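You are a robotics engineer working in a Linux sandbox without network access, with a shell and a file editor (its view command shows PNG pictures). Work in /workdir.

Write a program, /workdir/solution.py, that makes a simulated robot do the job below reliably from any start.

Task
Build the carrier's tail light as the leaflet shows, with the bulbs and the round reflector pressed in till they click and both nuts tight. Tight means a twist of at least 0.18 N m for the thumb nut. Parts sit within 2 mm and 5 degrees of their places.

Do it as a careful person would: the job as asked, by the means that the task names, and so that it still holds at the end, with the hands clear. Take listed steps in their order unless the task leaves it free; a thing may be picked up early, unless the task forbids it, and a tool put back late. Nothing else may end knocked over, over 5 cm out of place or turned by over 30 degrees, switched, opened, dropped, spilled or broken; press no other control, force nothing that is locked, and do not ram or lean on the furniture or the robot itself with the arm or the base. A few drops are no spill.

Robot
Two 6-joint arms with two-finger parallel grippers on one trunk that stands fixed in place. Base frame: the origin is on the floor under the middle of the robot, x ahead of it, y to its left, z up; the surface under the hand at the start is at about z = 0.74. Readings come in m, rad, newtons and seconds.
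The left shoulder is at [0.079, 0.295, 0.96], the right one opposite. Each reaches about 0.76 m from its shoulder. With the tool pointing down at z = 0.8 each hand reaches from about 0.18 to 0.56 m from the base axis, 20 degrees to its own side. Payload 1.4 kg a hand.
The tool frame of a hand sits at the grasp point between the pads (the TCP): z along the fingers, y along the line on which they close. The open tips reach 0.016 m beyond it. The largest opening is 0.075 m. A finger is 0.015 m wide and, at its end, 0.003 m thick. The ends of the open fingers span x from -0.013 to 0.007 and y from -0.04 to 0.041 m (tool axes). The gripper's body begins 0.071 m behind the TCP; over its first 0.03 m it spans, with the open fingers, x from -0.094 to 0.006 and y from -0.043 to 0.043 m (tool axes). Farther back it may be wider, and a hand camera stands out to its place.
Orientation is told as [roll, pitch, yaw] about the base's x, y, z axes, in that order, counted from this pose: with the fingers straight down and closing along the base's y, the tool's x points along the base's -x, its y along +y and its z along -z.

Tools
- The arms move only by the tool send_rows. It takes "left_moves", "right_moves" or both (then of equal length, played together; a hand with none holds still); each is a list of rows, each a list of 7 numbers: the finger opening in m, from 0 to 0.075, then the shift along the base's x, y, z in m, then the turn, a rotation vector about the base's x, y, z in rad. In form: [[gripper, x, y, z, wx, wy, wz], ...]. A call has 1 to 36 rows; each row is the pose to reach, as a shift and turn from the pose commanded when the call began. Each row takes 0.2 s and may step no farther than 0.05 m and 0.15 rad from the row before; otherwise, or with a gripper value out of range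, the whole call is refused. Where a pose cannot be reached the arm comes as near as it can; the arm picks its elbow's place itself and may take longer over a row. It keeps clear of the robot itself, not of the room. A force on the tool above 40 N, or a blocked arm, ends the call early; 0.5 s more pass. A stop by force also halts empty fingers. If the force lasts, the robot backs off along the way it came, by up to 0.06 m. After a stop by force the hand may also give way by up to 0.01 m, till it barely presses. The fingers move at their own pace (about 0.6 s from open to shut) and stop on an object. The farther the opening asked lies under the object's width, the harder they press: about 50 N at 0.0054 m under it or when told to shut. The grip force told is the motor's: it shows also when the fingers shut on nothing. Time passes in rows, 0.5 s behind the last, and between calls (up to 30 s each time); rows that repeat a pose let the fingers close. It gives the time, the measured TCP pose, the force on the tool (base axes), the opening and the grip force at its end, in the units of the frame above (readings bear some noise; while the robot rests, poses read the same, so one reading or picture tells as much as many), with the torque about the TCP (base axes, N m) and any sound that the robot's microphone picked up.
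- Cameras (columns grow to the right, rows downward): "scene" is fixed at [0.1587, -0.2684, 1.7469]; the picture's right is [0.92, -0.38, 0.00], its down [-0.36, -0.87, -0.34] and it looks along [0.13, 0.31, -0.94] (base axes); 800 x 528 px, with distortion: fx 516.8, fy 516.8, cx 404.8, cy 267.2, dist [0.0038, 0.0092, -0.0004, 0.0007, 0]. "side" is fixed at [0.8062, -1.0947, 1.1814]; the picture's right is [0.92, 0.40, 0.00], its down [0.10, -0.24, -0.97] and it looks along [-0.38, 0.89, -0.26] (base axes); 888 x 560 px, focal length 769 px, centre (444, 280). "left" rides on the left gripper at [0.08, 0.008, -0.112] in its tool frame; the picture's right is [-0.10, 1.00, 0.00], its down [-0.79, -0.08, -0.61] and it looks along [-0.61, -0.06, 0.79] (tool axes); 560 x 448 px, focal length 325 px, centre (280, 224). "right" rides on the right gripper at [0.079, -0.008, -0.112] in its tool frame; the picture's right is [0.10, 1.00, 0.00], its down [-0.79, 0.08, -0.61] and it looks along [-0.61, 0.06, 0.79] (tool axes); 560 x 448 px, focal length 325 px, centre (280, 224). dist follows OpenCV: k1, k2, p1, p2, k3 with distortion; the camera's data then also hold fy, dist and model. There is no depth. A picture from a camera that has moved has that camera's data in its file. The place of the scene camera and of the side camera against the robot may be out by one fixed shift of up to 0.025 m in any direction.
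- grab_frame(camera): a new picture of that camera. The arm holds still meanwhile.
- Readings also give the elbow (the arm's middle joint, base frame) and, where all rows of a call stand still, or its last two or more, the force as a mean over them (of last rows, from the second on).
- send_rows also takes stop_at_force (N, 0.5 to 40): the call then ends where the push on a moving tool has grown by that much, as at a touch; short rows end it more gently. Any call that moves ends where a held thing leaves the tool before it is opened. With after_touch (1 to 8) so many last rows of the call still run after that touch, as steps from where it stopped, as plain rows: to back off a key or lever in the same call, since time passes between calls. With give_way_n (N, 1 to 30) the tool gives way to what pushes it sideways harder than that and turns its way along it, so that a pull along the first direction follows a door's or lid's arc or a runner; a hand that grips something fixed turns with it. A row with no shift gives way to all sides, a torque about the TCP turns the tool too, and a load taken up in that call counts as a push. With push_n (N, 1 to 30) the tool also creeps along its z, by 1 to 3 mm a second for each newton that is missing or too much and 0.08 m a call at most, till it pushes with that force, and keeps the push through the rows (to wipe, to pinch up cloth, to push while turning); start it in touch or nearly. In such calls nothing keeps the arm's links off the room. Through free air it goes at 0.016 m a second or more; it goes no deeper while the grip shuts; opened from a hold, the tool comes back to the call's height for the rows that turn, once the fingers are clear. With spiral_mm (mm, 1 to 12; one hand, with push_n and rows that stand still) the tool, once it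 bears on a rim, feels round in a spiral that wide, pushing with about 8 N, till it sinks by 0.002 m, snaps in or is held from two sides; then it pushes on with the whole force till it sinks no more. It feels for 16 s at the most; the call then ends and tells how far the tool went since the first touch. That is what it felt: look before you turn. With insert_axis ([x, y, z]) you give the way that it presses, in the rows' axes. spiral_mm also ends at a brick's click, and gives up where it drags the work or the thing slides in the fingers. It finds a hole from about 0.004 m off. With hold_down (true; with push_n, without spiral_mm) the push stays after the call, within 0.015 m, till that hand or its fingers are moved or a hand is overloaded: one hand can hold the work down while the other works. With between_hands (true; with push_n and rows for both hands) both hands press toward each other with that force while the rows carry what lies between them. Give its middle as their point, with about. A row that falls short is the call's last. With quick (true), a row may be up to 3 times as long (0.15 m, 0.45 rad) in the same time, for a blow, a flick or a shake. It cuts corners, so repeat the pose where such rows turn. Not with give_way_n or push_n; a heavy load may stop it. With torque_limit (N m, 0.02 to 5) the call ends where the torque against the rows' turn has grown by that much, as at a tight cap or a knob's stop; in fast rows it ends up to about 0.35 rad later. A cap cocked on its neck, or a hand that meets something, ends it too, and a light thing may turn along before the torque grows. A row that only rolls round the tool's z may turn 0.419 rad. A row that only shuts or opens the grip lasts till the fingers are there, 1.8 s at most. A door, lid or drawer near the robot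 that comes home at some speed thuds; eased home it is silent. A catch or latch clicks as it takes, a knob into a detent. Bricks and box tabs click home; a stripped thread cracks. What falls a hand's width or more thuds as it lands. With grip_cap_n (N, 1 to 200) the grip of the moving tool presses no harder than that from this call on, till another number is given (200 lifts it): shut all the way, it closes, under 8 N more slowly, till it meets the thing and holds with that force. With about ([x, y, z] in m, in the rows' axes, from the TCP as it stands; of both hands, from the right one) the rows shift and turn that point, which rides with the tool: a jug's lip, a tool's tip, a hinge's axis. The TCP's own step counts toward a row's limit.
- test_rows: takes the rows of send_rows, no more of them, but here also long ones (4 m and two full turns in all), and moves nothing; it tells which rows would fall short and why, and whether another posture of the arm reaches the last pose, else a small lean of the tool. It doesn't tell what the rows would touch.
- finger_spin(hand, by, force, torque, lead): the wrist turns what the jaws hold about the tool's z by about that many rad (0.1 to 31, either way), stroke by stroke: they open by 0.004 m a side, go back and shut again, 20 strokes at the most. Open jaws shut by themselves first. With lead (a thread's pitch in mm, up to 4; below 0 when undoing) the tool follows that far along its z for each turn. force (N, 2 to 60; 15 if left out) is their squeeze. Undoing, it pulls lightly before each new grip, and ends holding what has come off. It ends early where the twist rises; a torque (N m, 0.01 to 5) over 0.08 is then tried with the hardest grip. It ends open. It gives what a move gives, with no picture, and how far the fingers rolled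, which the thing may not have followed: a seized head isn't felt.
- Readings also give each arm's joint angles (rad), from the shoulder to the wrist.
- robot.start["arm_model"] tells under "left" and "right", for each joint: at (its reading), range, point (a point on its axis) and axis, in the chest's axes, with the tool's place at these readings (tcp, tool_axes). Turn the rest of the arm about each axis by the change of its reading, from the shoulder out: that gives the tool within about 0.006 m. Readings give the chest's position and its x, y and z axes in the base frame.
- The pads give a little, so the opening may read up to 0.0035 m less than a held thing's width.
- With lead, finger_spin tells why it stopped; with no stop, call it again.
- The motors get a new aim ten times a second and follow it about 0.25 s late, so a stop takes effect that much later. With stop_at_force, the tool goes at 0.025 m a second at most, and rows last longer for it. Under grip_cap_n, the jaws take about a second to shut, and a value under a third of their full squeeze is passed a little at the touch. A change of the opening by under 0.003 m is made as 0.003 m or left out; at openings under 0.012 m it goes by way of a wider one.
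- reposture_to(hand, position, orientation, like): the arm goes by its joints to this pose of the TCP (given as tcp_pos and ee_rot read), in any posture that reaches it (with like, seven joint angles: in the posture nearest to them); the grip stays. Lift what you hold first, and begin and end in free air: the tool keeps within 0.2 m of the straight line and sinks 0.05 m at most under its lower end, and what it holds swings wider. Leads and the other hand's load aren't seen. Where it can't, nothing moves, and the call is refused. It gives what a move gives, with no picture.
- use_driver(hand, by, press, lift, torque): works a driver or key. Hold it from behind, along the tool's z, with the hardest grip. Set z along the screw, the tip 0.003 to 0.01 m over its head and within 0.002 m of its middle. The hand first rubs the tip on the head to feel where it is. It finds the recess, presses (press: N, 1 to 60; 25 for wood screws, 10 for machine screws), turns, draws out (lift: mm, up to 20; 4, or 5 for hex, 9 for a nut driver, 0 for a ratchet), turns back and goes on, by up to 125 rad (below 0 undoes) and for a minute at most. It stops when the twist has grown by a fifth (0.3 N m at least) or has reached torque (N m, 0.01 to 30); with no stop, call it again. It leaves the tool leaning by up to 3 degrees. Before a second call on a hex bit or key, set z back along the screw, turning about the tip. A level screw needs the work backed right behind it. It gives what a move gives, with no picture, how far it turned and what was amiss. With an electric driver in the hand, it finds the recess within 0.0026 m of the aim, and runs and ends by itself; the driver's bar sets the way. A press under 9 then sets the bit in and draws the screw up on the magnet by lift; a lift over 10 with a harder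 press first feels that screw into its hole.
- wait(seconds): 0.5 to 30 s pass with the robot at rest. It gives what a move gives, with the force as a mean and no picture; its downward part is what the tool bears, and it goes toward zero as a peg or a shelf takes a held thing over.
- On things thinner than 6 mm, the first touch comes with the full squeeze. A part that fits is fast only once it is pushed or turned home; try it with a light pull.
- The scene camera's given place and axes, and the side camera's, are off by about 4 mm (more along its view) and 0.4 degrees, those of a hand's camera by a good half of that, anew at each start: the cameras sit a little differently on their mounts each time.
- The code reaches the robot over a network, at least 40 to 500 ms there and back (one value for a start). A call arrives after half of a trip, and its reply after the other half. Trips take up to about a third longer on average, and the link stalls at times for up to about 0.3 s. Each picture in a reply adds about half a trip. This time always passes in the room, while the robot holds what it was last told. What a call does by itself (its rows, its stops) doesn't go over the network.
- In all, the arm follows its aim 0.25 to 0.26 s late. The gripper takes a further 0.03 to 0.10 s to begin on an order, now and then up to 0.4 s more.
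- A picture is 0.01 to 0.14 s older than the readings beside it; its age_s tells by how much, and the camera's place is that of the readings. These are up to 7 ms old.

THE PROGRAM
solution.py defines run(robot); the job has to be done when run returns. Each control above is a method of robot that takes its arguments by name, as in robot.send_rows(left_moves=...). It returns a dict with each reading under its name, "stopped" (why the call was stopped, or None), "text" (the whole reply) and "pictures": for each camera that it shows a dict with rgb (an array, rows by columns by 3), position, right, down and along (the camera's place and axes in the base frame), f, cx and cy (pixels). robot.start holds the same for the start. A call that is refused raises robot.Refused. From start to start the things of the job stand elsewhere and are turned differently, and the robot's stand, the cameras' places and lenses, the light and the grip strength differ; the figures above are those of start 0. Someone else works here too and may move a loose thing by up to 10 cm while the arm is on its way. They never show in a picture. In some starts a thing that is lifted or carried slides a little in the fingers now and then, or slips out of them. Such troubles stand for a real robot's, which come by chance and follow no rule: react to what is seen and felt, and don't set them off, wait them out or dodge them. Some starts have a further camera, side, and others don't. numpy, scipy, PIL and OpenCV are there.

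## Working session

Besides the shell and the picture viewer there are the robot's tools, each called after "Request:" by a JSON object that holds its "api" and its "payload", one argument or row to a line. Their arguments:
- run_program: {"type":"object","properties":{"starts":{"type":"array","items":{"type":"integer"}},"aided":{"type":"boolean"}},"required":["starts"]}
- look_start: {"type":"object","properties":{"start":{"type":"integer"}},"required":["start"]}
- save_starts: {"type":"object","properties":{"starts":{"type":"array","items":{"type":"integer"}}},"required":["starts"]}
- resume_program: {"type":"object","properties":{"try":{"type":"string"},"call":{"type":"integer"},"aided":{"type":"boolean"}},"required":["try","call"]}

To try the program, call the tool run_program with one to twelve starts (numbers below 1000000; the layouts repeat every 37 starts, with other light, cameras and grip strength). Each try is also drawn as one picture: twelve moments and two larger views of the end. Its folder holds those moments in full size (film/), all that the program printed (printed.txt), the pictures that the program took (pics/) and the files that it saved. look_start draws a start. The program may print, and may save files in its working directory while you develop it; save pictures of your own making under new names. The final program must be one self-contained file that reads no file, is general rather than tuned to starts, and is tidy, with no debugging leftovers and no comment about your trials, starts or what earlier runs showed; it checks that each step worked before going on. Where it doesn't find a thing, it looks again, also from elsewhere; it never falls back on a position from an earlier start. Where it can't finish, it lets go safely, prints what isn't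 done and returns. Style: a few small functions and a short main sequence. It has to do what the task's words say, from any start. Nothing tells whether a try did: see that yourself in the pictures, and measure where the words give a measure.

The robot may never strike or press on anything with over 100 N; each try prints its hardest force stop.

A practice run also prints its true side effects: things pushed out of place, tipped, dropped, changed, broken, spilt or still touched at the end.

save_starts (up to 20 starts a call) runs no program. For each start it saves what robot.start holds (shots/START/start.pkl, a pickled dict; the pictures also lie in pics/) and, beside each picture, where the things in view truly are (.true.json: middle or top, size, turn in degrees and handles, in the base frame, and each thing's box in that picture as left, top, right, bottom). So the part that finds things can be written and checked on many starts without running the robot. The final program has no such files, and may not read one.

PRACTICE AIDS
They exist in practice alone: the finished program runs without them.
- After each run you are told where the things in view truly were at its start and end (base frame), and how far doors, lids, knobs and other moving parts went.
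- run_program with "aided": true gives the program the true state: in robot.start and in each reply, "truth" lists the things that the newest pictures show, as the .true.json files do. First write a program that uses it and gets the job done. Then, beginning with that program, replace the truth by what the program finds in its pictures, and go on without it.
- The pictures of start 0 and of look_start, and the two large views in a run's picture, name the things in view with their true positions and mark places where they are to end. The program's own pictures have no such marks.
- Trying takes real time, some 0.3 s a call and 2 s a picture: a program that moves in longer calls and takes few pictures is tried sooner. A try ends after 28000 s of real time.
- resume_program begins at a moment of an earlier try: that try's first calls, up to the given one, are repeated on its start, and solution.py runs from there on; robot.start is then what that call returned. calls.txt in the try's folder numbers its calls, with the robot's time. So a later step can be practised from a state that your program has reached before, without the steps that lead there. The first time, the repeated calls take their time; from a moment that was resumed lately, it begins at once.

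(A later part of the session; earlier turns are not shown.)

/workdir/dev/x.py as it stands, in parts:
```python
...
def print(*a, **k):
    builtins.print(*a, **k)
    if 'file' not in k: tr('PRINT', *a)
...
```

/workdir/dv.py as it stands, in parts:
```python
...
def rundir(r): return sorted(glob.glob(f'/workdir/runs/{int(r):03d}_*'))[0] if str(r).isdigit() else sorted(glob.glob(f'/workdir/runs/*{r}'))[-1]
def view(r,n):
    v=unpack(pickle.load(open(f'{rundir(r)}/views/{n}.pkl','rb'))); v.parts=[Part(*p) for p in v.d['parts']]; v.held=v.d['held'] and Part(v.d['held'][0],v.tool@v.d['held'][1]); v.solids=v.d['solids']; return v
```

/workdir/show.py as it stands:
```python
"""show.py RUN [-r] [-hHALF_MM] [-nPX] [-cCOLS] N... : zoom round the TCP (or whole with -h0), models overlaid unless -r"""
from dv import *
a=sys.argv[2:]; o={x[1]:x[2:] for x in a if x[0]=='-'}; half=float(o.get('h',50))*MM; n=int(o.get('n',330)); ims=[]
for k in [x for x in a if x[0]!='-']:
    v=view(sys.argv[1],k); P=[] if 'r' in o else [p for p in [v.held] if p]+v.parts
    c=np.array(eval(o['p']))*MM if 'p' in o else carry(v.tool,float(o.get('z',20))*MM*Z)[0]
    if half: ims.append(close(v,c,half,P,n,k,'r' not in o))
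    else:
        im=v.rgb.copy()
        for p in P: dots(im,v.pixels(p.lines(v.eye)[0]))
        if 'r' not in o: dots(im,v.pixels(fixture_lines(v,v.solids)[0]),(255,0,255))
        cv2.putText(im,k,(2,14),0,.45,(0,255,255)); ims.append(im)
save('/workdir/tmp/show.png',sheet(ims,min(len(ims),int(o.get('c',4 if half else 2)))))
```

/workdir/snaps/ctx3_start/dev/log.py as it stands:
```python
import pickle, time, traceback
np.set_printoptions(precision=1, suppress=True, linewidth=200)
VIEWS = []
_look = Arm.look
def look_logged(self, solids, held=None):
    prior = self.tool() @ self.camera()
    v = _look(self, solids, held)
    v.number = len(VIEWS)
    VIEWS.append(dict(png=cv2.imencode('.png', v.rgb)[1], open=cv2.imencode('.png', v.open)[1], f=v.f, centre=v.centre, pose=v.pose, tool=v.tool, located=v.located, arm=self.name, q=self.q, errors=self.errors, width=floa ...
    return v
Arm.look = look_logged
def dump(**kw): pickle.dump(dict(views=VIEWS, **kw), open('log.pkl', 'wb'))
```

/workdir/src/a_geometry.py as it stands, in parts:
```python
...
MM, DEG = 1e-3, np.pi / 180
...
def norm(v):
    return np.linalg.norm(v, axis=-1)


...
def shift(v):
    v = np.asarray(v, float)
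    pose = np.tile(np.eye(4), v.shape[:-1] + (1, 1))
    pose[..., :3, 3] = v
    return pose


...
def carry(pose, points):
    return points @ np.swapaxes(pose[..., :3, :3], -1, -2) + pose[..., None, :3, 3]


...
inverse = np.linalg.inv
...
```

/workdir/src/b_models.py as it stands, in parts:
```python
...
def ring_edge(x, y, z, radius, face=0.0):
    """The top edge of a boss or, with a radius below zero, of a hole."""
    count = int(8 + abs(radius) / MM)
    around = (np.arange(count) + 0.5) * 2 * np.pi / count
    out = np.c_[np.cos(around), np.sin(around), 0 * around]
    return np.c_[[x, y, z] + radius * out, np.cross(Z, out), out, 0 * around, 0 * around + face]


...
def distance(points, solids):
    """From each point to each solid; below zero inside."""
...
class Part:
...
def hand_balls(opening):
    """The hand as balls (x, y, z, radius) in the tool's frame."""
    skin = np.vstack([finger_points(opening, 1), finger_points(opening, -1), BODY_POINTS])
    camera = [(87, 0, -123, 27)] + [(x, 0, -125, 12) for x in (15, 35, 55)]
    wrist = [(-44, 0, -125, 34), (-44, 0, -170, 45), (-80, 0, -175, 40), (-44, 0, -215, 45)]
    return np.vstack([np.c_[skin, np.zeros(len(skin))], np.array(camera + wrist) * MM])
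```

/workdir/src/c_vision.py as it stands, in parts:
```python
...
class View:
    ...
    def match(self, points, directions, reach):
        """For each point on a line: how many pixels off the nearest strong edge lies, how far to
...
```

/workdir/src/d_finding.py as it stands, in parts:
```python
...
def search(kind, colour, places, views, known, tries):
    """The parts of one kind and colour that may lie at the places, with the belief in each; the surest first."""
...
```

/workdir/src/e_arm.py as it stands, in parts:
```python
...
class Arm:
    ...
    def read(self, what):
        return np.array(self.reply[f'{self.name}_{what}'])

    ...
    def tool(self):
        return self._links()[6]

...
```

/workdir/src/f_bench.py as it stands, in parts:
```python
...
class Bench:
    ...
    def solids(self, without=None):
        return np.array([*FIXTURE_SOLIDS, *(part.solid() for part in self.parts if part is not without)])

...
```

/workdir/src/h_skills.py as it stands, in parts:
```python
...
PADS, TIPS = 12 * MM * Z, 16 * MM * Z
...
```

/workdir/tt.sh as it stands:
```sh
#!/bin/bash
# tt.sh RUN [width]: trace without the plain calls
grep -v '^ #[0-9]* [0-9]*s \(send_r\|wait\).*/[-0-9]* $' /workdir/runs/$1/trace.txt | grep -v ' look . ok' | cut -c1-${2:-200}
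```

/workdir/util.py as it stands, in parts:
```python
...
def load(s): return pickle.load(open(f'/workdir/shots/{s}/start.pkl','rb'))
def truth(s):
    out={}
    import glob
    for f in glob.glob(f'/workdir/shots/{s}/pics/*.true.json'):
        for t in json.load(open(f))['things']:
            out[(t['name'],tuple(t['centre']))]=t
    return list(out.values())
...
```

```bash
cd /workdir; grep -n 'look l' runs/026_start3/trace.txt | sed -n '12,24p' | cut -c1-100; grep -n -B1 'in hand' runs/026_start3/trace.txt | grep look | awk '{print $2}' | tr -d '#' | tr '\n' ' '
```

```text
71: #64 look l UNLOCATED tool [16.4 318.0 823.8] corr [0.0 0.0 0.0] n 12 0.64
73: #66 look l ok tool [-16.0 307.2 816.2] corr [-0.3 0.1 0.5] n 67 0.78
77: #68 look l ok tool [16.5 302.6 803.9] corr [0.6 1.1 -0.6] n 108 0.82
93: #82 look l ok tool [18.0 301.2 805.5] corr [-0.2 -0.5 0.0] n 85 0.83
96: #84 look l ok tool [3.0 112.8 812.7] corr [0.7 -0.9 1.3] n 285 0.79
99: #86 look l ok tool [2.5 112.2 812.7] corr [0.2 0.6 -0.6] n 283 0.83
110: #95 look l ok tool [3.7 110.0 806.5] corr [-0.4 -0.7 1.1] n 266 0.81
125: #107 look l ok tool [4.0 110.9 809.3] corr [0.5 0.8 0.6] n 266 0.81
145: #124 look l ok tool [7.3 108.7 803.2] corr [-0.1 -0.3 0.8] n 246 0.82
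170: #146 look l ok tool [-0.0 111.5 802.1] corr [0.1 0.2 0.2] n 261 0.82
188: #161 look l ok tool [0.1 111.0 802.1] corr [0.3 -0.1 0.3] n 263 0.80
213: #183 look l ok tool [-0.2 110.6 802.3] corr [0.2 -0.1 0.4] n 263 0.80
222: #189 look l ok tool [-1.7 111.4 829.9] corr [0.2 0.9 -0.5] n 320 0.83
82 84 86 95 107 124 146 161 183 189 191 218 220 232 269 271 285 309 311 319 347 349 356 363 369 397 399 429 431 443 467 469 487 527 546 575 597 623 630 632 635 637 700 702 732 734 746 894 896 943 945 964 1013 1015 1047 1049 1080 1082 1096 1112 1128 1147 1166 1188 1196 1198 1226 1228 1242 1259 1281 1303 1325 1344 1354 1356 1539 1541 1574 1576 1602 1604 1606 1640 1642 1651 1667 1688 1710 1732 1752 1762 1764 1788 1790 1813 1815 1849 1851 1861 1877 1896 1916 1938 1954 1964 1966 2003 2005 2013 2034 2050 2071 2092 2107 2117 2119 2153 2155 2169 2190 2210 2230 2252 2269 2277 2279 2309 2311 2321 2337 2357 2379 2401 2421 2431 2433 2466 2468 2487 2507 2529 2547 2569 2591 2601 2603 
```

```bash
cd /workdir; ./py show.py 026_start3 -r -h45 -n400 -c4 68 82 84 95 467 469 487 746
```

```text
(no output)
```

View /workdir/tmp/show.png

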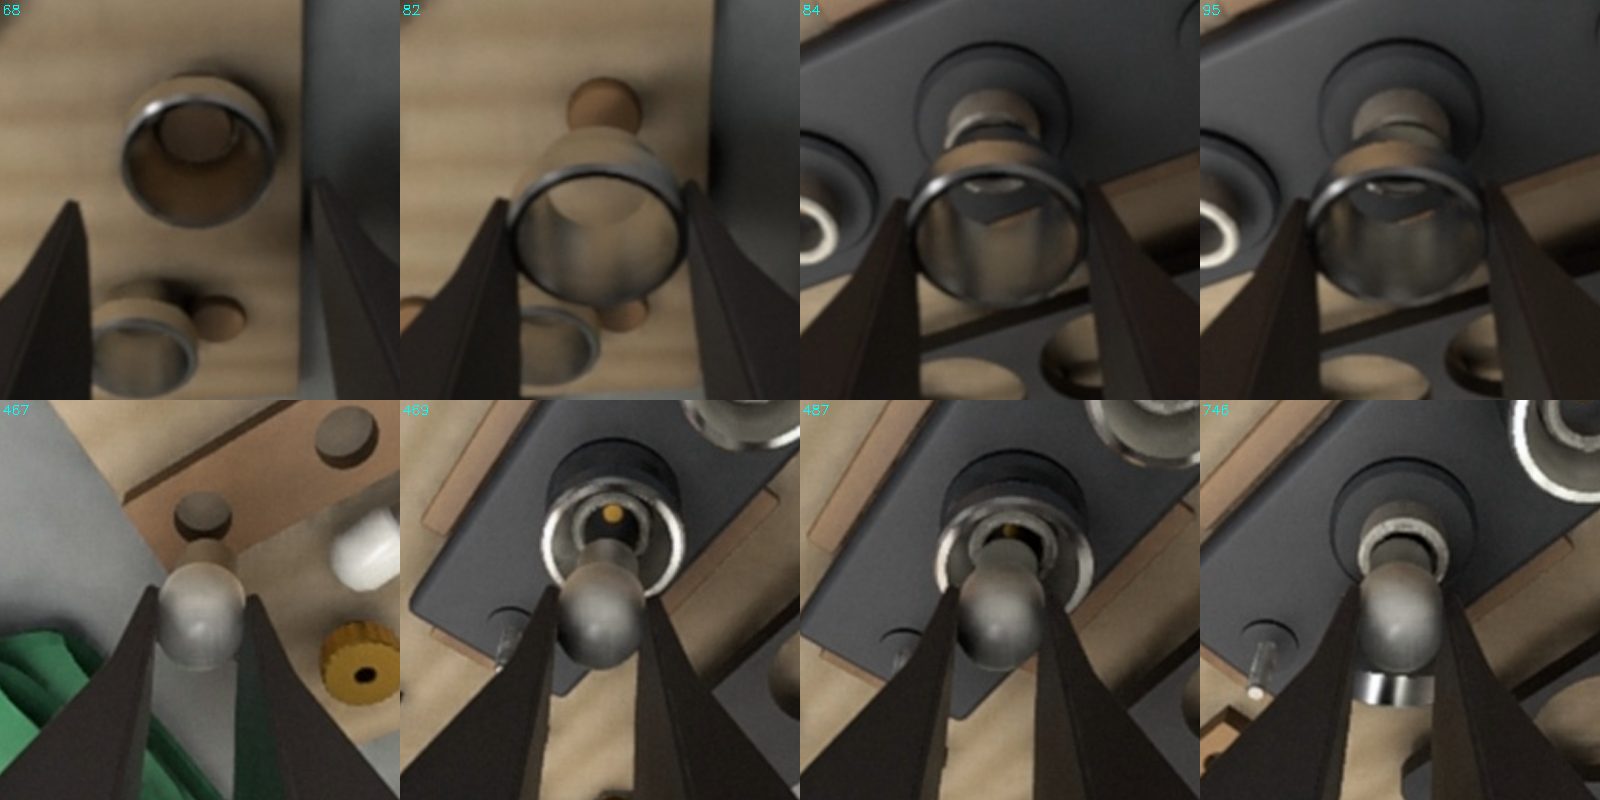

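```bash
cd /workdir; cat > tmp/h1.py <<'E'
from dv import *
import re
for run in sys.argv[1:]:
    d=rundir(run); T=open(d+'/trace.txt').read().split('\n'); print('==',run)
    o=None; last=None; row=''
    for k,l in enumerate(T):
        m=re.match(r' #(\d+) look',l)
        if m: n=int(m[1])
        if l.startswith('PLAN'): print(row); row=l.split('[')[0][5:]+' '+re.search(r'lean (\S+)',l)[1]+':'; last=None
        if 'touched down' in l: row+=' |B|' if 'BLOCKED' in l else ' |T|'
        if 'in hand' in l:
            D=pickle.load(open(f'{d}/views/{n}.pkl','rb'))
            if o is None:
                s=int(run.split('start')[1]); o=np.array([t['centre'] for t in truth(s%37) if t['name']=='lens bezel'][0])*[1,1,0]-[.097,0,0]
            kind=D['held'][0]; tool=D['tool']
            c=[np.array(t['centre'])-o for t in D['truth'] if t['name'].endswith(kind)]
            if not c: continue
            c=min(c,key=lambda c:norm(c-tool[:3,3])); p=carry(inverse(tool),c)[0]
            if row.count('|B|')<1: row+=' %d%s%s'%(n,np.round((p-(last if last is not None else Part(*D['held']).middle))*1e3).astype(int),'S' if 'SLID' in l else '')
            last=p
    print(row)
E
./py tmp/h1.py 026_start2 026_start4 026_start5 | sed 's/\( |B|\)\+/ |B|/g; s/\[ */[/g; s/  */ /g' | cut -c1-150
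```

```text
== 026_start2

cup 0: 77[0 0 0] 79[0 0 0] 91[0 1 0] |T|
cup 0: 122[0 1 0] 124[0 0 0] 131[0 0 1] |T|
cup 0: 172[1 0 0] 174[0 1 1] 184[0 -1 0] |T|
cup -25: 220[-1 1 0] 222[1 0 1] 237[-1 0 0] |B| |T|
cup 5: 283[0 1 1] 285[0 0 0] 293[-1 0 0] |B| |T|
bulb 95: 334[0 0 1] 336[0 1 0] |T|
bulb 90: 368[0 -1 0] 370[1 1 0] |T|
bulb -55:
bulb -55: 435[0 0 -1] 437[1 -1 0] |T|
bulb 0: 461[-1 0 1] 463[0 0 0] 477[0 -1 0] |T|
bulb 180:
bulb 90: 531[-2 0 3] 533[1 0 1] |T|
bulb -60:
bulb -55: 580[1 0 0] 582[0 0 0] |T|
bulb 0: 621[0 0 0] 623[0 0 1] 638[0 1 -1] |T|
bulb 0:
bulb 0:
bulb -60:
bulb -60: 788[0 0 1] 790[1 1 0]S 792[0 -1 0] 794[0 0 0]S 796[0 0 1] |T|
bulb 45: 832[-1 1 2] 834[0 0 1]S 836[1 1 -1] |B| |T|
bulb 0:
bulb -60:
bulb 0:
bulb 90: 980[-1 -1 0] 982[-1 1 1] |T|
bulb -60: 1019[0 0 1] 1021[0 1 0] |T|
bulb 0: 1061[0 1 0] 1063[0 -1 0] 1070[0 1 1] |B| |T|
== 026_start4

cup 10: 67[0 0 0] 69[0 0 0] 82[0 0 0] |T|
cup 0: 118[0 0 -1] 120[0 0 1] 133[0 0 0] |T|
cup 0: 162[1 1 0] 164[0 -1 0] 174[0 -1 0] |T|
cup -20: 199[0 0 0] 201[0 0 1] 213[0 0 -1] |B| |T|
cup 0: 307[0 1 -1] 309[2 0 1] 324[1 -1 0]S |T|
cup 0: 381[0 0 -1] 383[0 0 0] 392[0 0 0] |T|
bulb 0: 422[0 0 1] 424[-1 0 0] 436[0 0 1] |T|
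bulb -85: 485[0 0 0] 487[0 0 1] |T|
bulb -60: 521[0 0 -1] 523[1 0 -1]S 525[0 0 0] |T|
bulb 0: 556[1 0 0] 559[0 0 0] 572[0 0 0] |T|
bulb 45: 611[0 -1 0] 613[0 1 1]S 615[0 0 0] |T|
bulb 0: 663[-1 0 -1] 665[-1 0 0] 674[1 0 0] |T|
bulb 0:
bulb 60: 742[0 0 2] 744[0 0 0] 746[-1 0 0] |T|
bulb 0:
bulb -115: 811[-1 0 -1] 813[0 0 0] |T|
bulb 45: 849[-1 -1 1] 851[-1 1 0]S 853[0 0 0] |T|
bulb 0: 891[0 0 1] 893[-1 -1 0] 898[0 1 0] |B| |T|
bulb 45: 1038[0 0 1] 1040[0 -1 1]S 1042[0 0 0]S 1044[0 0 0] |B| |T|
bulb 0:
bulb 0:
bulb 180:
lens 25: 1375[0 0 0]S 1377[0 0 0] |B|
bulb 180:
lens 15: 1441[-1 0 0] 1443[0 1 0] |T|
bulb 180:
bulb 0: 1473[0 0 0] 1475[-1 0 1] 1489[0 0 -1] |B| |T|
bulb 0:
bulb 180:
== 026_start5

cup 0: 67[1 1 0] 69[1 0 0] 84[0 0 -1] |T|
cup 0: 115[-1 0 0] 117[1 0 1] 125[0 0 0] |T|
cup 0: 166[0 0 0] 168[0 0 1] 177[0 0 0] |T|
cup 5:
cup -20: 243[8 1 -5] 247[-4 -1 1] 265[0 0 0] |T|
cup -30: 303[0 0 1] 305[0 1 0] 311[0 0 0] |B|
```

```bash
cd /workdir; ./tt.sh 026_start5 175 | sed -n '28,90p'
```

```text
   in hand cup[-1.6 0.3 25.8] ax(-0.1 0.0) moved [-0.0 -0.1 0.1] kept 0.39 slid 0.36 3.7 mid [-0.2 56.4 798.2] tilt 1 ['cup[0.0 57.0 798.0] t1 z[0.787, 0.809]']
   touched down from [-0.3 0.1 18.0] miss [-0.3 0.0 -0.4] 
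CHECKPOINT 128 cup4 cpu 26
   examined cup chrome [-0.6 56.2 780.1] tilt 0 belief 0.51 moved 0.7 ['cup[-1.0 57.0 780.0] t0 z[0.769, 0.791]']
CHECKPOINT 133 cup3 cpu 26
   EXAMINE FAILED cup chrome [-61.0 256.1 767.0] tilt 73 belief 0.06 moved 15.6 []
FIND [-52.7 245.0 759.8]
FOUND cup[-18.4 281.5 759.6] missing []
CHECKPOINT 149 cup3 cpu 29
   examined cup chrome [-18.3 281.5 760.3] tilt 0 belief 0.58 moved 0.8 ['cup[-18.0 282.0 760.0] t0 z[0.749, 0.771]']
PLAN cup[-18.3 281.5 749.3] ax(-0.3 0.1) chrome -> cup[0.0 0.0 769.0] ax(0.0 0.0) left cost 0.1 lean 0 width 37 tool z [0.01, -0.0, -1.0]
   hover belief cup 0.50 [-18.6 281.4 760.3]
   approached [-19.6 281.8 763.3] miss [0.0 0.1 1.3]
   in hand cup[-2.7 0.3 25.7] ax(0.0 -0.2) moved [0.1 0.2 0.5] kept 0.44 slid 0.35 9.6 mid [-14.9 280.7 791.7] tilt 1 ['cup[-15.0 281.0 792.0] t1 z[0.78, 0.803]']
   in hand cup[-2.7 0.4 26.1] ax(-0.5 -0.1) moved [-0.1 0.1 0.4] kept 0.38 slid 0.50 2.3 mid [0.1 1.7 804.9] tilt 1 ['cup[0.0 2.0 805.0] t0 z[0.793, 0.816]']
   approached [0.0 0.0 785.4] miss [-0.3 -0.1 0.6]
   in hand cup[-2.7 0.3 26.1] ax(-0.5 -0.1) moved [-0.0 -0.1 -0.0] kept 0.38 slid 0.46 3.7 mid [-0.3 -0.0 796.9] tilt 1 ['cup[0.0 0.0 797.0] t1 z[0.785, 0.808]']
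   touched down from [-0.3 0.0 17.0] miss [-0.6 -1.0 0.1] 
CHECKPOINT 180 cup3 cpu 30
   examined cup chrome [0.2 -0.2 780.6] tilt 1 belief 0.64 moved 1.3 ['cup[0.0 0.0 780.0] t0 z[0.769, 0.791]']
CHECKPOINT 185 cup2 cpu 31
   examined cup chrome [114.2 309.9 759.5] tilt 0 belief 0.49 moved 0.7 ['cup[114.0 310.0 760.0] t0 z[0.749, 0.771]']
PLAN cup[114.2 310.0 748.5] ax(0.0 -0.1) chrome -> cup[0.0 -56.0 769.0] ax(0.0 0.0) left cost 0.4 lean 5 width 37 tool z [-0.09, 0.02, -1.0]
   hover belief cup 0.51 [114.2 310.2 759.5]
   approached [112.8 310.4 762.6] miss [0.4 -0.3 5.5]
PRINT trying again: the fingers met something over the cup
CHECKPOINT 207 cup2 cpu 32
 #212 look l UNLOCATED tool [183.0 260.1 797.1] corr [0.0 0.0 0.0] n 47 0.87
 #216 look l UNLOCATED tool [222.2 267.5 856.3] corr [0.0 0.0 0.0] n 58 0.86
   examined cup chrome [234.3 256.6 750.4] tilt 0 belief 0.50 moved 9.5 ['cup[225.0 256.0 751.0] t0 z[0.74, 0.762]']
PLAN cup[234.3 256.6 739.4] ax(-0.3 0.2) chrome -> cup[0.0 -56.0 769.0] ax(0.0 0.0) left cost 0.6 lean -20 width 37 tool z [0.34, 0.06, -0.94]
 #219 look l UNLOCATED tool [234.2 254.3 804.0] corr [0.0 0.0 0.0] n 0 nan
   hover belief cup 0.17 [233.9 256.2 750.4]
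   approached [234.4 256.3 753.4] miss [0.3 -0.1 -1.1]
 #243 look l UNLOCATED tool [232.3 256.5 793.1] corr [0.0 0.0 0.0] n 0 nan
   in hand cup[8.8 0.1 26.8] ax(-18.9 -0.3) moved [0.2 0.1 -0.1] kept 0.27 slid 0.38 8.5 mid [232.9 256.6 775.9] tilt 1 ['cup[224.0 257.0 778.0] t0 z[0.767, 0.79]']
   in hand cup[8.9 0.2 26.3] ax(-18.4 -0.4) moved [0.3 0.1 -0.5] kept 0.33 slid 0.36 11.0 mid [-1.0 -50.9 803.6] tilt 1 ['cup[-3.0 -47.0 806.0] t1 z[0.795, 0.818]']
   approached [0.0 -56.0 785.4] miss [3.5 -5.0 5.6]
   in hand cup[8.9 0.4 26.3] ax(-18.1 -0.5) moved [-0.0 0.2 -0.1] kept 0.29 slid 0.35 5.2 mid [3.1 -59.5 800.9] tilt 3 ['cup[1.0 -56.0 803.0] t2 z[0.791, 0.815]']
   touched down from [0.1 0.0 19.5] miss [-0.6 0.1 0.7] 
CHECKPOINT 269 cup2 cpu 34
   examined cup chrome [-1.3 -54.8 782.8] tilt 2 belief 0.57 moved 2.3 ['cup[-1.0 -55.0 782.0] t10 z[0.767, 0.797]']
CHECKPOINT 276 cup1 cpu 34
   examined cup chrome [113.7 310.0 760.2] tilt 0 belief 0.53 moved 0.9 ['cup[114.0 310.0 760.0] t0 z[0.749, 0.771]']
PLAN cup[113.6 310.0 749.2] ax(0.2 -0.1) chrome -> cup[0.0 -112.0 769.0] ax(0.0 0.0) left cost 0.9 lean -30 width 37 tool z [0.49, -0.09, -0.87]
 #283 look l UNLOCATED tool [108.0 312.3 804.3] corr [0.0 0.0 0.0] n 52 0.63
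   hover belief cup 0.34 [113.1 310.8 760.2]
   approached [114.4 310.5 763.3] miss [-0.5 -0.0 0.2]
 #303 look l UNLOCATED tool [110.8 311.0 805.0] corr [0.0 0.0 0.0] n 64 0.68
   in hand cup[8.0 0.2 22.9] ax(-29.2 0.2) moved [0.3 0.2 -0.8] kept 0.37 slid 0.43 2.1 mid [115.1 310.5 792.2] tilt 1 ['cup[116.0 310.0 791.0] t0 z[0.78, 0.802]']
   in hand cup[8.7 0.2 22.5] ax(-30.3 0.1) moved [0.5 0.0 -0.3] kept 0.42 slid 0.43 2.2 mid [-1.0 -110.5 804.6] tilt 2 ['cup[0.0 -112.0 804.0] t1 z[0.792, 0.815]']
   approached [0.0 -112.0 785.4] miss [-0.5 -0.0 -1.1]
   in hand cup[8.7 0.4 22.4] ax(-30.3 -0.0) moved [0.0 0.2 -0.0] kept 0.45 slid 0.43 1.4 mid [0.3 -111.7 795.0] tilt 1 ['cup[1.0 -113.0 794.0] t1 z[0.782, 0.805]']
   touched down from [-0.1 0.3 15.2] miss [3.2 -5.2 9.5] BLOCKED
   approached [0.0 -112.0 785.4] miss [0.2 -0.4 -0.8]
   in hand cup[11.7 0.2 15.9] ax(-32.9 0.4) moved [2.6 -0.1 -6.3] kept 0.15 slid 0.43 6.7 SLID mid [-2.0 -107.4 799.1] tilt 4 ['cup[0.0 -113.0 794.0] t14 z[0.777, 0.811]']
   touched down from [-1.0 0.5 20.7] miss [1.4 -2.3 11.9] BLOCKED
   approached [0.0 -112.0 785.4] miss [-0.1 -0.1 -1.6]
   in hand cup[14.2 0.5 12.6] ax(-38.0 0.3) moved [1.7 0.2 -2.8] kept 0.19 slid 0.36 3.3 SLID mid [-0.3 -109.3 796.2] tilt 8 ['cup[3.0 -117.0 790.0] t17 z[0.772, 0.808]']
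   touched down from [1.3 0.3 19.8] miss [2.2 -1.8 12.2] BLOCKED
   approached [0.0 -112.0 785.4] miss [-0.2 -0.1 0.9]
   in hand cup[13.7 0.4 12.2] ax(-38.2 0.9) moved [-0.5 -0.0 -0.4] kept 0.24 slid 0.25 1.6 mid [0.8 -113.4 797.8] tilt 7 ['cup[4.0 -120.0 792.0] t19 z[0.773, 0.811]']
   touched down from [-1.1 -0.1 18.7] miss [1.4 -3.5 11.4] BLOCKED
```

```bash
cd /workdir; ./tt.sh 026_start2 170 | grep -n -A7 'PLAN bulb' | grep -v 'in hand\|CHECKPOINT' | sed -n '8,100p' | cut -d: -f2- | cut -c1-165
```

```text
89-   hover belief bulb 0.53 [-126.5 -120.0 758.9]
90-   approached [-134.4 -113.1 759.7] miss [0.3 -0.3 -1.8]
93-   approached [-73.1 212.3 762.3] miss [-0.6 0.2 -2.0]
94-   touched down from [-0.6 0.2 2.0] miss [-0.0 0.2 0.5] 
--
PLAN bulb[-109.1 93.6 758.2] ax(30.2 59.8) white -> bulb[-100.0 110.0 749.0] ax(0.0 0.0) left cost 3.7 lean -55 width 19 tool z [-0.39, -0.41, -0.83]
98-   hover belief bulb 0.59 [-100.2 108.8 758.8]
99-   approached [-95.6 116.4 760.1] miss [-0.4 0.0 3.4]
 the fingers met something over the bulb
102-   examined bulb white [-69.8 229.5 757.5] tilt 89 belief 0.54 moved 1.3 ['bulb[-70.0 229.0 758.0] t90 z[0.747, 0.77]']
PLAN bulb[-72.7 211.7 757.3] ax(9.2 80.7) white -> bulb[-70.0 230.0 749.0] ax(0.0 0.0) left cost 3.4 lean -55 width 19 tool z [-0.08, -0.56, -0.83]
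104-   hover belief bulb 0.55 [-69.8 229.5 757.5]
105-   approached [-68.4 238.3 758.6] miss [0.2 0.2 0.6]
107- #437 look l UNLOCATED tool [-82.3 230.5 793.9] corr [0.0 0.0 0.0] n 159 0.36
109-   approached [-70.0 230.0 753.0] miss [0.3 -0.1 -0.4]
110-   touched down from [0.3 -0.1 3.6] miss [2.3 0.2 0.3] 
--
PLAN bulb[-67.3 229.9 749.3] ax(0.2 -0.4) white -> bulb[0.0 112.0 769.0] ax(0.0 0.0) left cost 1.0 lean 0 width 19 tool z [-0.0, 0.01, -1.0]
114-   hover belief bulb 0.55 [-67.4 230.1 767.3]
115-   approached [-68.3 229.8 777.3] miss [-0.4 -0.1 0.2]
118-   approached [0.0 112.0 785.4] miss [-0.3 0.2 -0.1]
120-   touched down from [-0.1 0.1 12.6] miss [-0.0 0.1 0.8] 
--
PLAN bulb[150.6 -239.3 745.1] ax(23.8 -66.2) white -> bulb[150.6 -239.3 745.1] ax(23.8 -66.2) left cost inf lean 180 width 19 tool z [0.4, -0.91, 0.02]
129-   examined bulb white [194.2 -245.5 750.3] tilt 89 belief 0.58 moved 1.3 ['bulb[195.0 -245.0 749.0] t90 z[0.74, 0.759]']
PLAN bulb[194.6 -227.5 750.2] ax(-1.2 -88.7) white -> bulb[-103.8 -108.4 758.3] ax(50.0 -40.0) right cost 4.3 lean 90 width 36 tool z [0.65, -0.02, -0.76]
131-   hover belief bulb 0.36 [193.4 -245.1 750.3]
132-   approached [192.3 -245.1 750.0] miss [-0.4 -0.2 -2.4]
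135-   approached [-103.8 -108.4 762.3] miss [0.0 0.3 -1.0]
136-   touched down from [0.0 0.3 3.0] miss [0.0 0.5 2.7] 
--
PLAN bulb[-101.9 -106.0 758.7] ax(49.7 -40.3) white -> bulb[-91.2 -121.0 749.5] ax(3.8 3.2) right cost 3.7 lean -60 width 19 tool z [-0.37, 0.33, -0.87]
140-   hover belief bulb 0.65 [-88.0 -117.1 758.8]
141-   approached [-81.2 -122.9 759.8] miss [0.2 0.4 11.6]
 the fingers met something over the bulb
144-   examined bulb white [-100.6 109.6 758.1] tilt 87 belief 0.53 moved 1.1 ['bulb[-101.0 109.0 759.0] t90 z[0.747, 0.77]']
PLAN bulb[-109.4 93.9 757.1] ax(29.2 60.6) white -> bulb[-70.0 230.0 749.0] ax(0.0 0.0) left cost 3.2 lean -55 width 19 tool z [-0.26, -0.46, -0.85]
146-   hover belief bulb 0.54 [-100.8 109.4 758.1]
147-   approached [-96.5 117.2 759.5] miss [-0.3 -0.2 -0.3]
149- #582 look l UNLOCATED tool [-80.4 227.3 796.4] corr [0.0 0.0 0.0] n 159 0.44
151-   approached [-70.0 230.0 753.0] miss [0.8 0.2 1.2]
152-   touched down from [0.8 0.2 5.2] miss [3.7 1.4 0.8] 
--
PLAN bulb[-65.7 231.2 749.5] ax(0.2 -0.4) white -> bulb[0.0 56.0 769.0] ax(0.0 0.0) left cost 1.0 lean 0 width 19 tool z [-0.0, 0.01, -1.0]
156-   hover belief bulb 0.54 [-65.6 231.1 767.5]
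157-   approached [-66.6 230.8 777.5] miss [-0.4 -0.1 -2.0]
160-   approached [0.0 56.0 785.4] miss [1.1 -0.2 -0.2]
162-   touched down from [-0.4 0.1 14.0] miss [-0.4 -0.1 0.4] 
--
PLAN bulb[-56.6 1.1 748.0] ax(0.5 0.3) white -> bulb[0.0 56.0 769.0] ax(0.0 0.0) left cost 1.0 lean 0 width 19 tool z [-0.01, -0.01, -1.0]
171-   hover belief bulb 0.34 [-58.4 1.2 765.9]
172-   approached [-59.3 1.6 776.0] miss [0.3 -0.4 4.4]
 the fingers met something over the bulb
175-   examined bulb white [-58.2 0.2 765.6] tilt 1 belief 0.49 moved 2.0 []
PLAN bulb[-57.9 0.2 747.6] ax(-0.7 -0.1) white -> bulb[0.0 56.0 769.0] ax(0.0 0.0) left cost 1.0 lean 0 width 19 tool z [0.01, 0.0, -1.0]
177-   hover belief bulb 0.29 [-58.2 1.1 765.6]
178-   approached [-59.2 1.6 775.6] miss [-0.0 0.2 -0.3]
 the fingers missed the bulb
181-   examined bulb white [-88.1 -117.5 759.4] tilt 91 belief 0.56 moved 0.6 ['bulb[-88.0 -117.0 759.0] t90 z[0.745, 0.772]']
PLAN bulb[-102.0 -106.1 759.7] ax(50.5 -39.5) white -> bulb[-91.2 -121.0 749.5] ax(3.8 3.2) right cost 3.8 lean -60 width 19 tool z [-0.39, 0.33, -0.86]
183-   hover belief bulb 0.63 [-87.8 -117.3 759.4]
184-   approached [-80.9 -123.0 760.2] miss [-1.0 -0.0 14.4]
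 the fingers met something over the bulb
187-   examined bulb white [150.1 -206.4 750.0] tilt 88 belief 0.56 moved 0.3 ['bulb[150.0 -206.0 749.0] t90 z[0.74, 0.759]']
PLAN bulb[147.7 -188.6 749.4] ax(7.5 -82.3) white -> bulb[-101.2 109.0 749.5] ax(3.8 3.2) right cost 9.4 lean -60 width 19 tool z [0.23, 0.51, -0.83]
189- #761 look r UNLOCATED tool [146.6 -217.8 786.8] corr [0.0 0.0 0.0] n 29 1.00
190-   hover belief bulb 0.52 [149.5 -205.1 750.0]
191-   approached [150.3 -213.9 751.1] miss [0.6 0.0 0.9]
193- #790 look r UNLOCATED tool [-106.9 101.6 794.7] corr [0.0 0.0 0.0] n 107 0.37
 the bulb sits wrong in the hand
--
PLAN bulb[-89.6 -227.5 759.0] ax(11.6 78.4) white -> bulb[-70.0 230.0 749.0] ax(0.0 0.0) left cost 3.6 lean 45 width 19 tool z [-0.14, -0.68, -0.72]
205-   hover belief bulb 0.42 [-85.7 -208.3 759.3]
206-   approached [-83.6 -198.0 759.2] miss [-0.5 0.0 -0.1]
210-   approached [-70.0 230.0 753.0] miss [0.1 -0.5 5.0]
211-   touched down from [0.1 -0.5 9.0] miss [0.4 -0.3 8.7] BLOCKED
--
PLAN bulb[-57.9 -0.2 747.0] ax(-1.2 -0.3) white -> bulb[0.0 56.0 769.0] ax(0.0 0.0) left cost 1.0 lean 0 width 19 tool z [0.02, 0.01, -1.0]
230-   hover belief bulb 0.30 [-58.0 1.0 765.0]
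231-   approached [-59.1 1.5 775.0] miss [-0.4 -0.2 0.3]
 the fingers missed the bulb
234-   examined bulb white [-87.9 -117.5 758.8] tilt 90 belief 0.57 moved 0.6 ['bulb[-88.0 -117.0 759.0] t90 z[0.745, 0.772]']
PLAN bulb[-101.6 -105.8 758.9] ax(49.4 -40.6) white -> bulb[-91.2 -121.0 749.5] ax(3.8 3.2) right cost 3.7 lean -60 width 19 tool z [-0.37, 0.34, -0.86]
236-   hover belief bulb 0.57 [-88.1 -117.2 758.8]
237-   approached [-81.4 -123.0 759.7] miss [0.4 0.3 12.6]
 the fingers met something over the bulb
240-   examined bulb white [-57.5 0.7 764.4] tilt 1 belief 0.49 moved 1.3 []
PLAN bulb[-57.1 0.7 746.4] ax(-1.4 0.0) white -> bulb[0.0 56.0 769.0] ax(0.0 0.0) left cost 1.1 lean 0 width 19 tool z [0.03, -0.0, -1.0]
242-   hover belief bulb 0.39 [-58.3 0.2 764.4]
243-   approached [-59.5 0.0 774.3] miss [0.3 0.1 0.1]
 the fingers missed the bulb
246-   examined bulb white [158.9 -254.6 750.3] tilt 88 belief 0.53 moved 5.1 ['bulb[159.0 -254.0 749.0] t90 z[0.74, 0.759]']
PLAN bulb[151.5 -238.1 749.7] ax(24.0 -65.9) white -> bulb[-93.8 -198.4 758.3] ax(50.0 -40.0) right cost 6.6 lean 90 width 19 tool z [0.33, 0.11, -0.94]
```

```bash
cd /workdir; ./py tmp/h1.py 026_start3 | sed 's/\( |B|\)\+/ |B|/g; s/\[ */[/g; s/  */ /g' | cut -c1-150 | head -24; grep -n 'miss \[0.2 0.4 11.6\]' runs/026_start2/trace.txt; L=$(grep -n 'miss \[0.2 0.4 11.6\]' runs/026_start2/trace.txt | cut -d: -f1); sed -n "$((L-20)),$((L+2))p" runs/026_start2/trace.txt | cut -c1-160; ls runs/026_start2; grep -h 'grip_cap_n' runs/01[5-9]*/trace.txt | grep -o "grip_cap_n': [0-9]*.*w[0-9]*" | sed 's/}.*w/ w/' | sort | uniq -c
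```

```text
== 026_start3

cup -5: 82[1 0 0]S 84[0 0 1] 86[0 0 0] 95[0 0 0] |B| |T|
cup -5: 218[0 0 0] 220[0 -1 0] 232[0 0 0] |T|
cup 5: 269[1 0 -2] 271[0 0 1] 285[0 0 0] |T|
cup -50: 309[0 0 0] 311[0 -1 2] 319[1 0 0] |T|
cup 5: 347[0 0 0] 349[0 -1 0] 356[1 0 0] |B| |T|
cup -70: 397[-1 0 1] 399[0 0 -1] |T|
cup 25: 429[-1 1 1] 431[-2 0 0] 443[0 0 1] |T|
bulb 0: 467[0 0 1] 469[0 1 0] 487[0 0 0]S |B|
bulb 60: 700[0 0 0] 702[-2 1 0] |T|
bulb 0: 732[0 0 1] 734[0 0 0] 746[0 1 -1] |T|
bulb 0:
bulb -50: 894[0 1 -1] 896[-1 -1 1] |T|
bulb 0: 943[-1 -1 -1] 945[0 1 0] 964[0 -1 0] |T|
bulb 90: 1013[0 0 -1] 1015[0 1 0] |T|
bulb -55: 1047[0 -1 0] 1049[0 0 0] |T|
bulb 0: 1080[-1 -1 1] 1082[1 -1 0] 1096[0 0 0] |B| |T|
bulb 0: 1226[-1 0 1] 1228[0 -1 -1] 1242[1 -1 0] |B| |T|
bulb 0:
bulb 90: 1539[-1 1 1] 1541[0 -2 0] |T|
bulb -55: 1574[0 1 0] 1576[-1 0 0] |T|
bulb 0: 1602[-1 -1 0] 1604[0 0 0] 1606[0 0 1] |T|
bulb 0: 1640[-1 -1 0] 1642[1 0 0] 1651[0 0 0] |B| |T|
695:   approached [-81.2 -122.9 759.8] miss [0.2 0.4 11.6]
 #543 642s send_r r n15 [5.1 -11.4 21.9]  tcp[386.2 -2.6 827.0] F[-1.3 -4.4  1. ] T0.02 w45.2/0 
 #544 643s send_r r n2 [0.0 0.0 0.0]  tcp[386.6 -2.3 827.1] F[-0.8 -0.9  0.7] T-0.04 w75.0/0 
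 #545 look r ok tool [-80.4 -128.0 821.9] corr [0.5 -0.5 1.0] n 114 0.73
 #546 647s send_r r n16 [-37.0 -22.4 -20.0]  tcp[349.6 -24.5 807.4] F[ 4.2  5.1 -0.5] T-0.10 w75.0/0 
 #547 look r ok tool [-121.3 -151.3 805.0] corr [0.2 -1.0 -0.4] n 201 0.93
   examined bulb white [-88.1 -117.6 758.8] tilt 90 belief 0.55 moved 3.4 ['bulb[-88.0 -117.0 759.0] t90 z[0.745, 0.772]']
PLAN bulb[-101.9 -106.0 758.7] ax(49.7 -40.3) white -> bulb[-91.2 -121.0 749.5] ax(3.8 3.2) right cost 3.7 lean -60 width 19 tool z [-0.37, 0.33, -0.87]
 #548 654s send_r r n15 [42.2 21.2 -9.6]  tcp[390.5 -2.2 795.0] F[-1.7 -1.   0.1] T0.07 w27.0/0 
 #549 look r ok tool [-79.6 -126.9 796.5] corr [1.1 -1.2 0.6] n 98 0.77
   hover belief bulb 0.65 [-88.0 -117.1 758.8]
 #550 655s send_r r n1 [3.7 -0.1 -2.4]  tcp[394.0 -1.9 793.1] F[3.2 1.6 0.4] T0.01 w27.0/0 
 #551 656s send_r r n1 [-0.2 -0.7 -0.3]  tcp[394.9 -3.2 793.8] F[-2.6  1.1  1.8] T-0.08 w27.0/0 
 #552 657s send_r r n1 [-2.0 1.0 1.9]  tcp[393.5 -1.8 795.0] F[ 5.6  2.5 -0.2] T0.06 w27.0/0 
 #553 658s send_r r n3 [-2.6 -1.0 -16.7]  tcp[391.2 -1.8 782.3] F[5.6 3.1 0.9] T0.06 w27.0/0 
 #554 659s send_r r n1 [1.4 0.2 -0.8]  tcp[392.2 -3.6 782.0] F[-10.5  -5.3   4.1] T-0.04 w27.0/0 
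 #555 660s send_r r n1 [1.1 1.4 0.2]  tcp[393.2 -2.7 782.2] F[0.8 0.8 1.7] T-0.09 w26.9/0 
 #556 660s send_r r n1 [0.4 0.2 -0.1]  tcp[393.2 -2.8 782.1] F[-0.1 -1.1  2.3] T-0.08 w26.9/0 
 #557 661s send_r r n1 [0.4 0.2 -0.1]  tcp[393.7 -1.9 782.2] F[7.3 2.8 0.5] T-0.12 w26.9/0 
 #558 662s send_r r n3 [-2.6 -1.0 -14.3]  tcp[393.9 -2.4 780.7] F[-7.2 -4.1  7.9] T-0.20 w26.9/0 
 #559 664s send_r r n3 [-2.6 -1.1 -2.9]  tcp[393.9 -2.1 780.7] F[-5.4 -1.6  8.4] T-0.15 w26.9/0 
   approached [-81.2 -122.9 759.8] miss [0.2 0.4 11.6]
PRINT trying again: the fingers met something over the bulb
 #560 665s send_r r n3 [4.5 1.6 48.3]  tcp[390.7 -3.5 804.4] F[ 1.9  1.2 -1.8] T0.01 w27.0/0 
calls.txt
ck
film
film.png
lags.txt
pics
printed.txt
solution.py
trace.txt
views
      4 grip_cap_n': 20 w36
      1 grip_cap_n': 20 w37
      1 grip_cap_n': 20 w45
      4 grip_cap_n': 20 w46
      1 grip_cap_n': 200 w0
      5 grip_cap_n': 200 w17
      1 grip_cap_n': 200 w34
     11 grip_cap_n': 25 w
```

```bash
cd /workdir; ./py show.py 026_start2 -h0 545 549; ls runs/026_start2/film; cp tmp/show.png tmp/s1.png
```

```text
00_0s.png
01_44s.png
02_95s.png
03_151s.png
04_215s.png
05_332s.png
06_458s.png
07_669s.png
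08_784s.png
09_964s.png
10_1131s.png
11_1363s.png
```

View /workdir/tmp/s1.png

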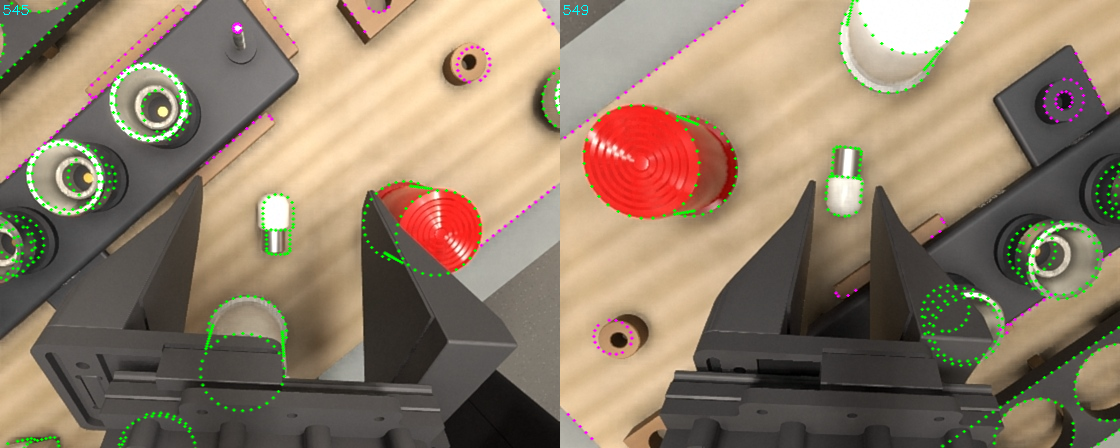

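```bash
cd /workdir; cat > tmp/c1.py <<'E'
from dv import *
v=view('026_start2',549)
tool=v.tool.copy(); p=carry(tool,PADS)[0]
tool=shift(np.array([-81.2+.2,-122.9+.4,759.8+11.6])*MM-p)@tool
print(tool.round(3).tolist())
inv=inverse(tool)
for name,pt in [('stud',[0,-.168,.787]),('cup-112 rim',None),('cup-56',None),('hous corner',[-.033,-.186,.7626]),('hous corner2',[.033,-.186,.7626]),('rack',[-.028,-.24,.759])]:
    if pt is None:
        y=-.112 if '112' in name else -.056
        P=carry(inv,ring_edge(0,y,.791,.018)[::3,:3]); print(name,(P*1e3).round(0).tolist())
    else: print(name,carry(inv,np.array(pt))[0]*1e3)
b=hand_balls(.027); P=carry(tool,b[:,:3]); d=distance(P,v.solids)-b[:,3:]
for k in np.argsort(d.min(1))[:8]: print(b[k]*1e3,P[k]*1e3,d[k].min()*1e3,v.solids[d[k].argmin()]*1e3)
E
./py tmp/c1.py
```

```text
[[-0.667, 0.643, -0.376, -0.076], [0.554, 0.766, 0.327, -0.126], [0.498, 0.01, -0.867, 0.782], [0.0, 0.0, 0.0, 1.0]]
stud [-71.5  17.4 -46.9]
cup-112 rim [[-49.0, 73.0, -38.0], [-39.0, 78.0, -32.0], [-28.0, 74.0, -26.0], [-23.0, 63.0, -23.0], [-25.0, 50.0, -25.0], [-34.0, 43.0, -30.0], [-45.0, 44.0, -36.0], [-53.0, 53.0, -40.0], [-53.0, 66.0, -40.0]]
cup-56 [[-18.0, 116.0, -20.0], [-8.0, 121.0, -14.0], [3.0, 117.0, -8.0], [8.0, 106.0, -5.0], [6.0, 93.0, -6.0], [-3.0, 86.0, -12.0], [-14.0, 87.0, -18.0], [-22.0, 96.0, -22.0], [-22.0, 109.0, -22.0]]
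hous corner [-71.6 -17.8 -19.2]
hous corner2 [-115.6   24.6  -44. ]
rack [-106.6  -56.   -35.6]
[ -6.  -13.5  16.    0. ] [ -87.2 -134.9  764.8] 3.2139308750629425 [ -88.1 -117.6   14.3    0.  -703.5    9.3  768.2    0. ]
[  0.5 -13.5  16.    0. ] [ -91.5 -131.3  768.1] 3.272794187068939 [ -88.1 -117.6   14.3    0.  -703.5    9.3  768.2    0. ]
[-11.  -13.5  11.    0. ] [ -82.  -139.3  766.7] 3.955942578613758 [ -88.1 -117.6   14.3    0.  -703.5    9.3  768.2    0. ]
[ -2.  -13.5  11.    0. ] [ -88.  -134.3  771.1] 4.412920214235783 [ -88.1 -117.6   14.3    0.  -703.5    9.3  768.2    0. ]
[  7.  -13.5  16.    0. ] [ -95.9 -127.7  771.3] 4.553230479359627 [ -88.1 -117.6   14.3    0.  -703.5    9.3  768.2    0. ]
[ 0.5 13.5 16.   0. ] [ -74.2 -110.6  768.3] 5.127120763063431 [ -88.1 -117.6   14.3    0.  -703.5    9.3  768.2    0. ]
[-6.  13.5 16.   0. ] [ -69.8 -114.2  765.1] 5.184493958950043 [ -88.1 -117.6   14.3    0.  -703.5    9.3  768.2    0. ]
[-11.   13.5  11.    0. ] [ -64.6 -118.6  766.9] 5.820347927510738 [ -88.1 -117.6   14.3    0.  -703.5    9.3  768.2    0. ]
```

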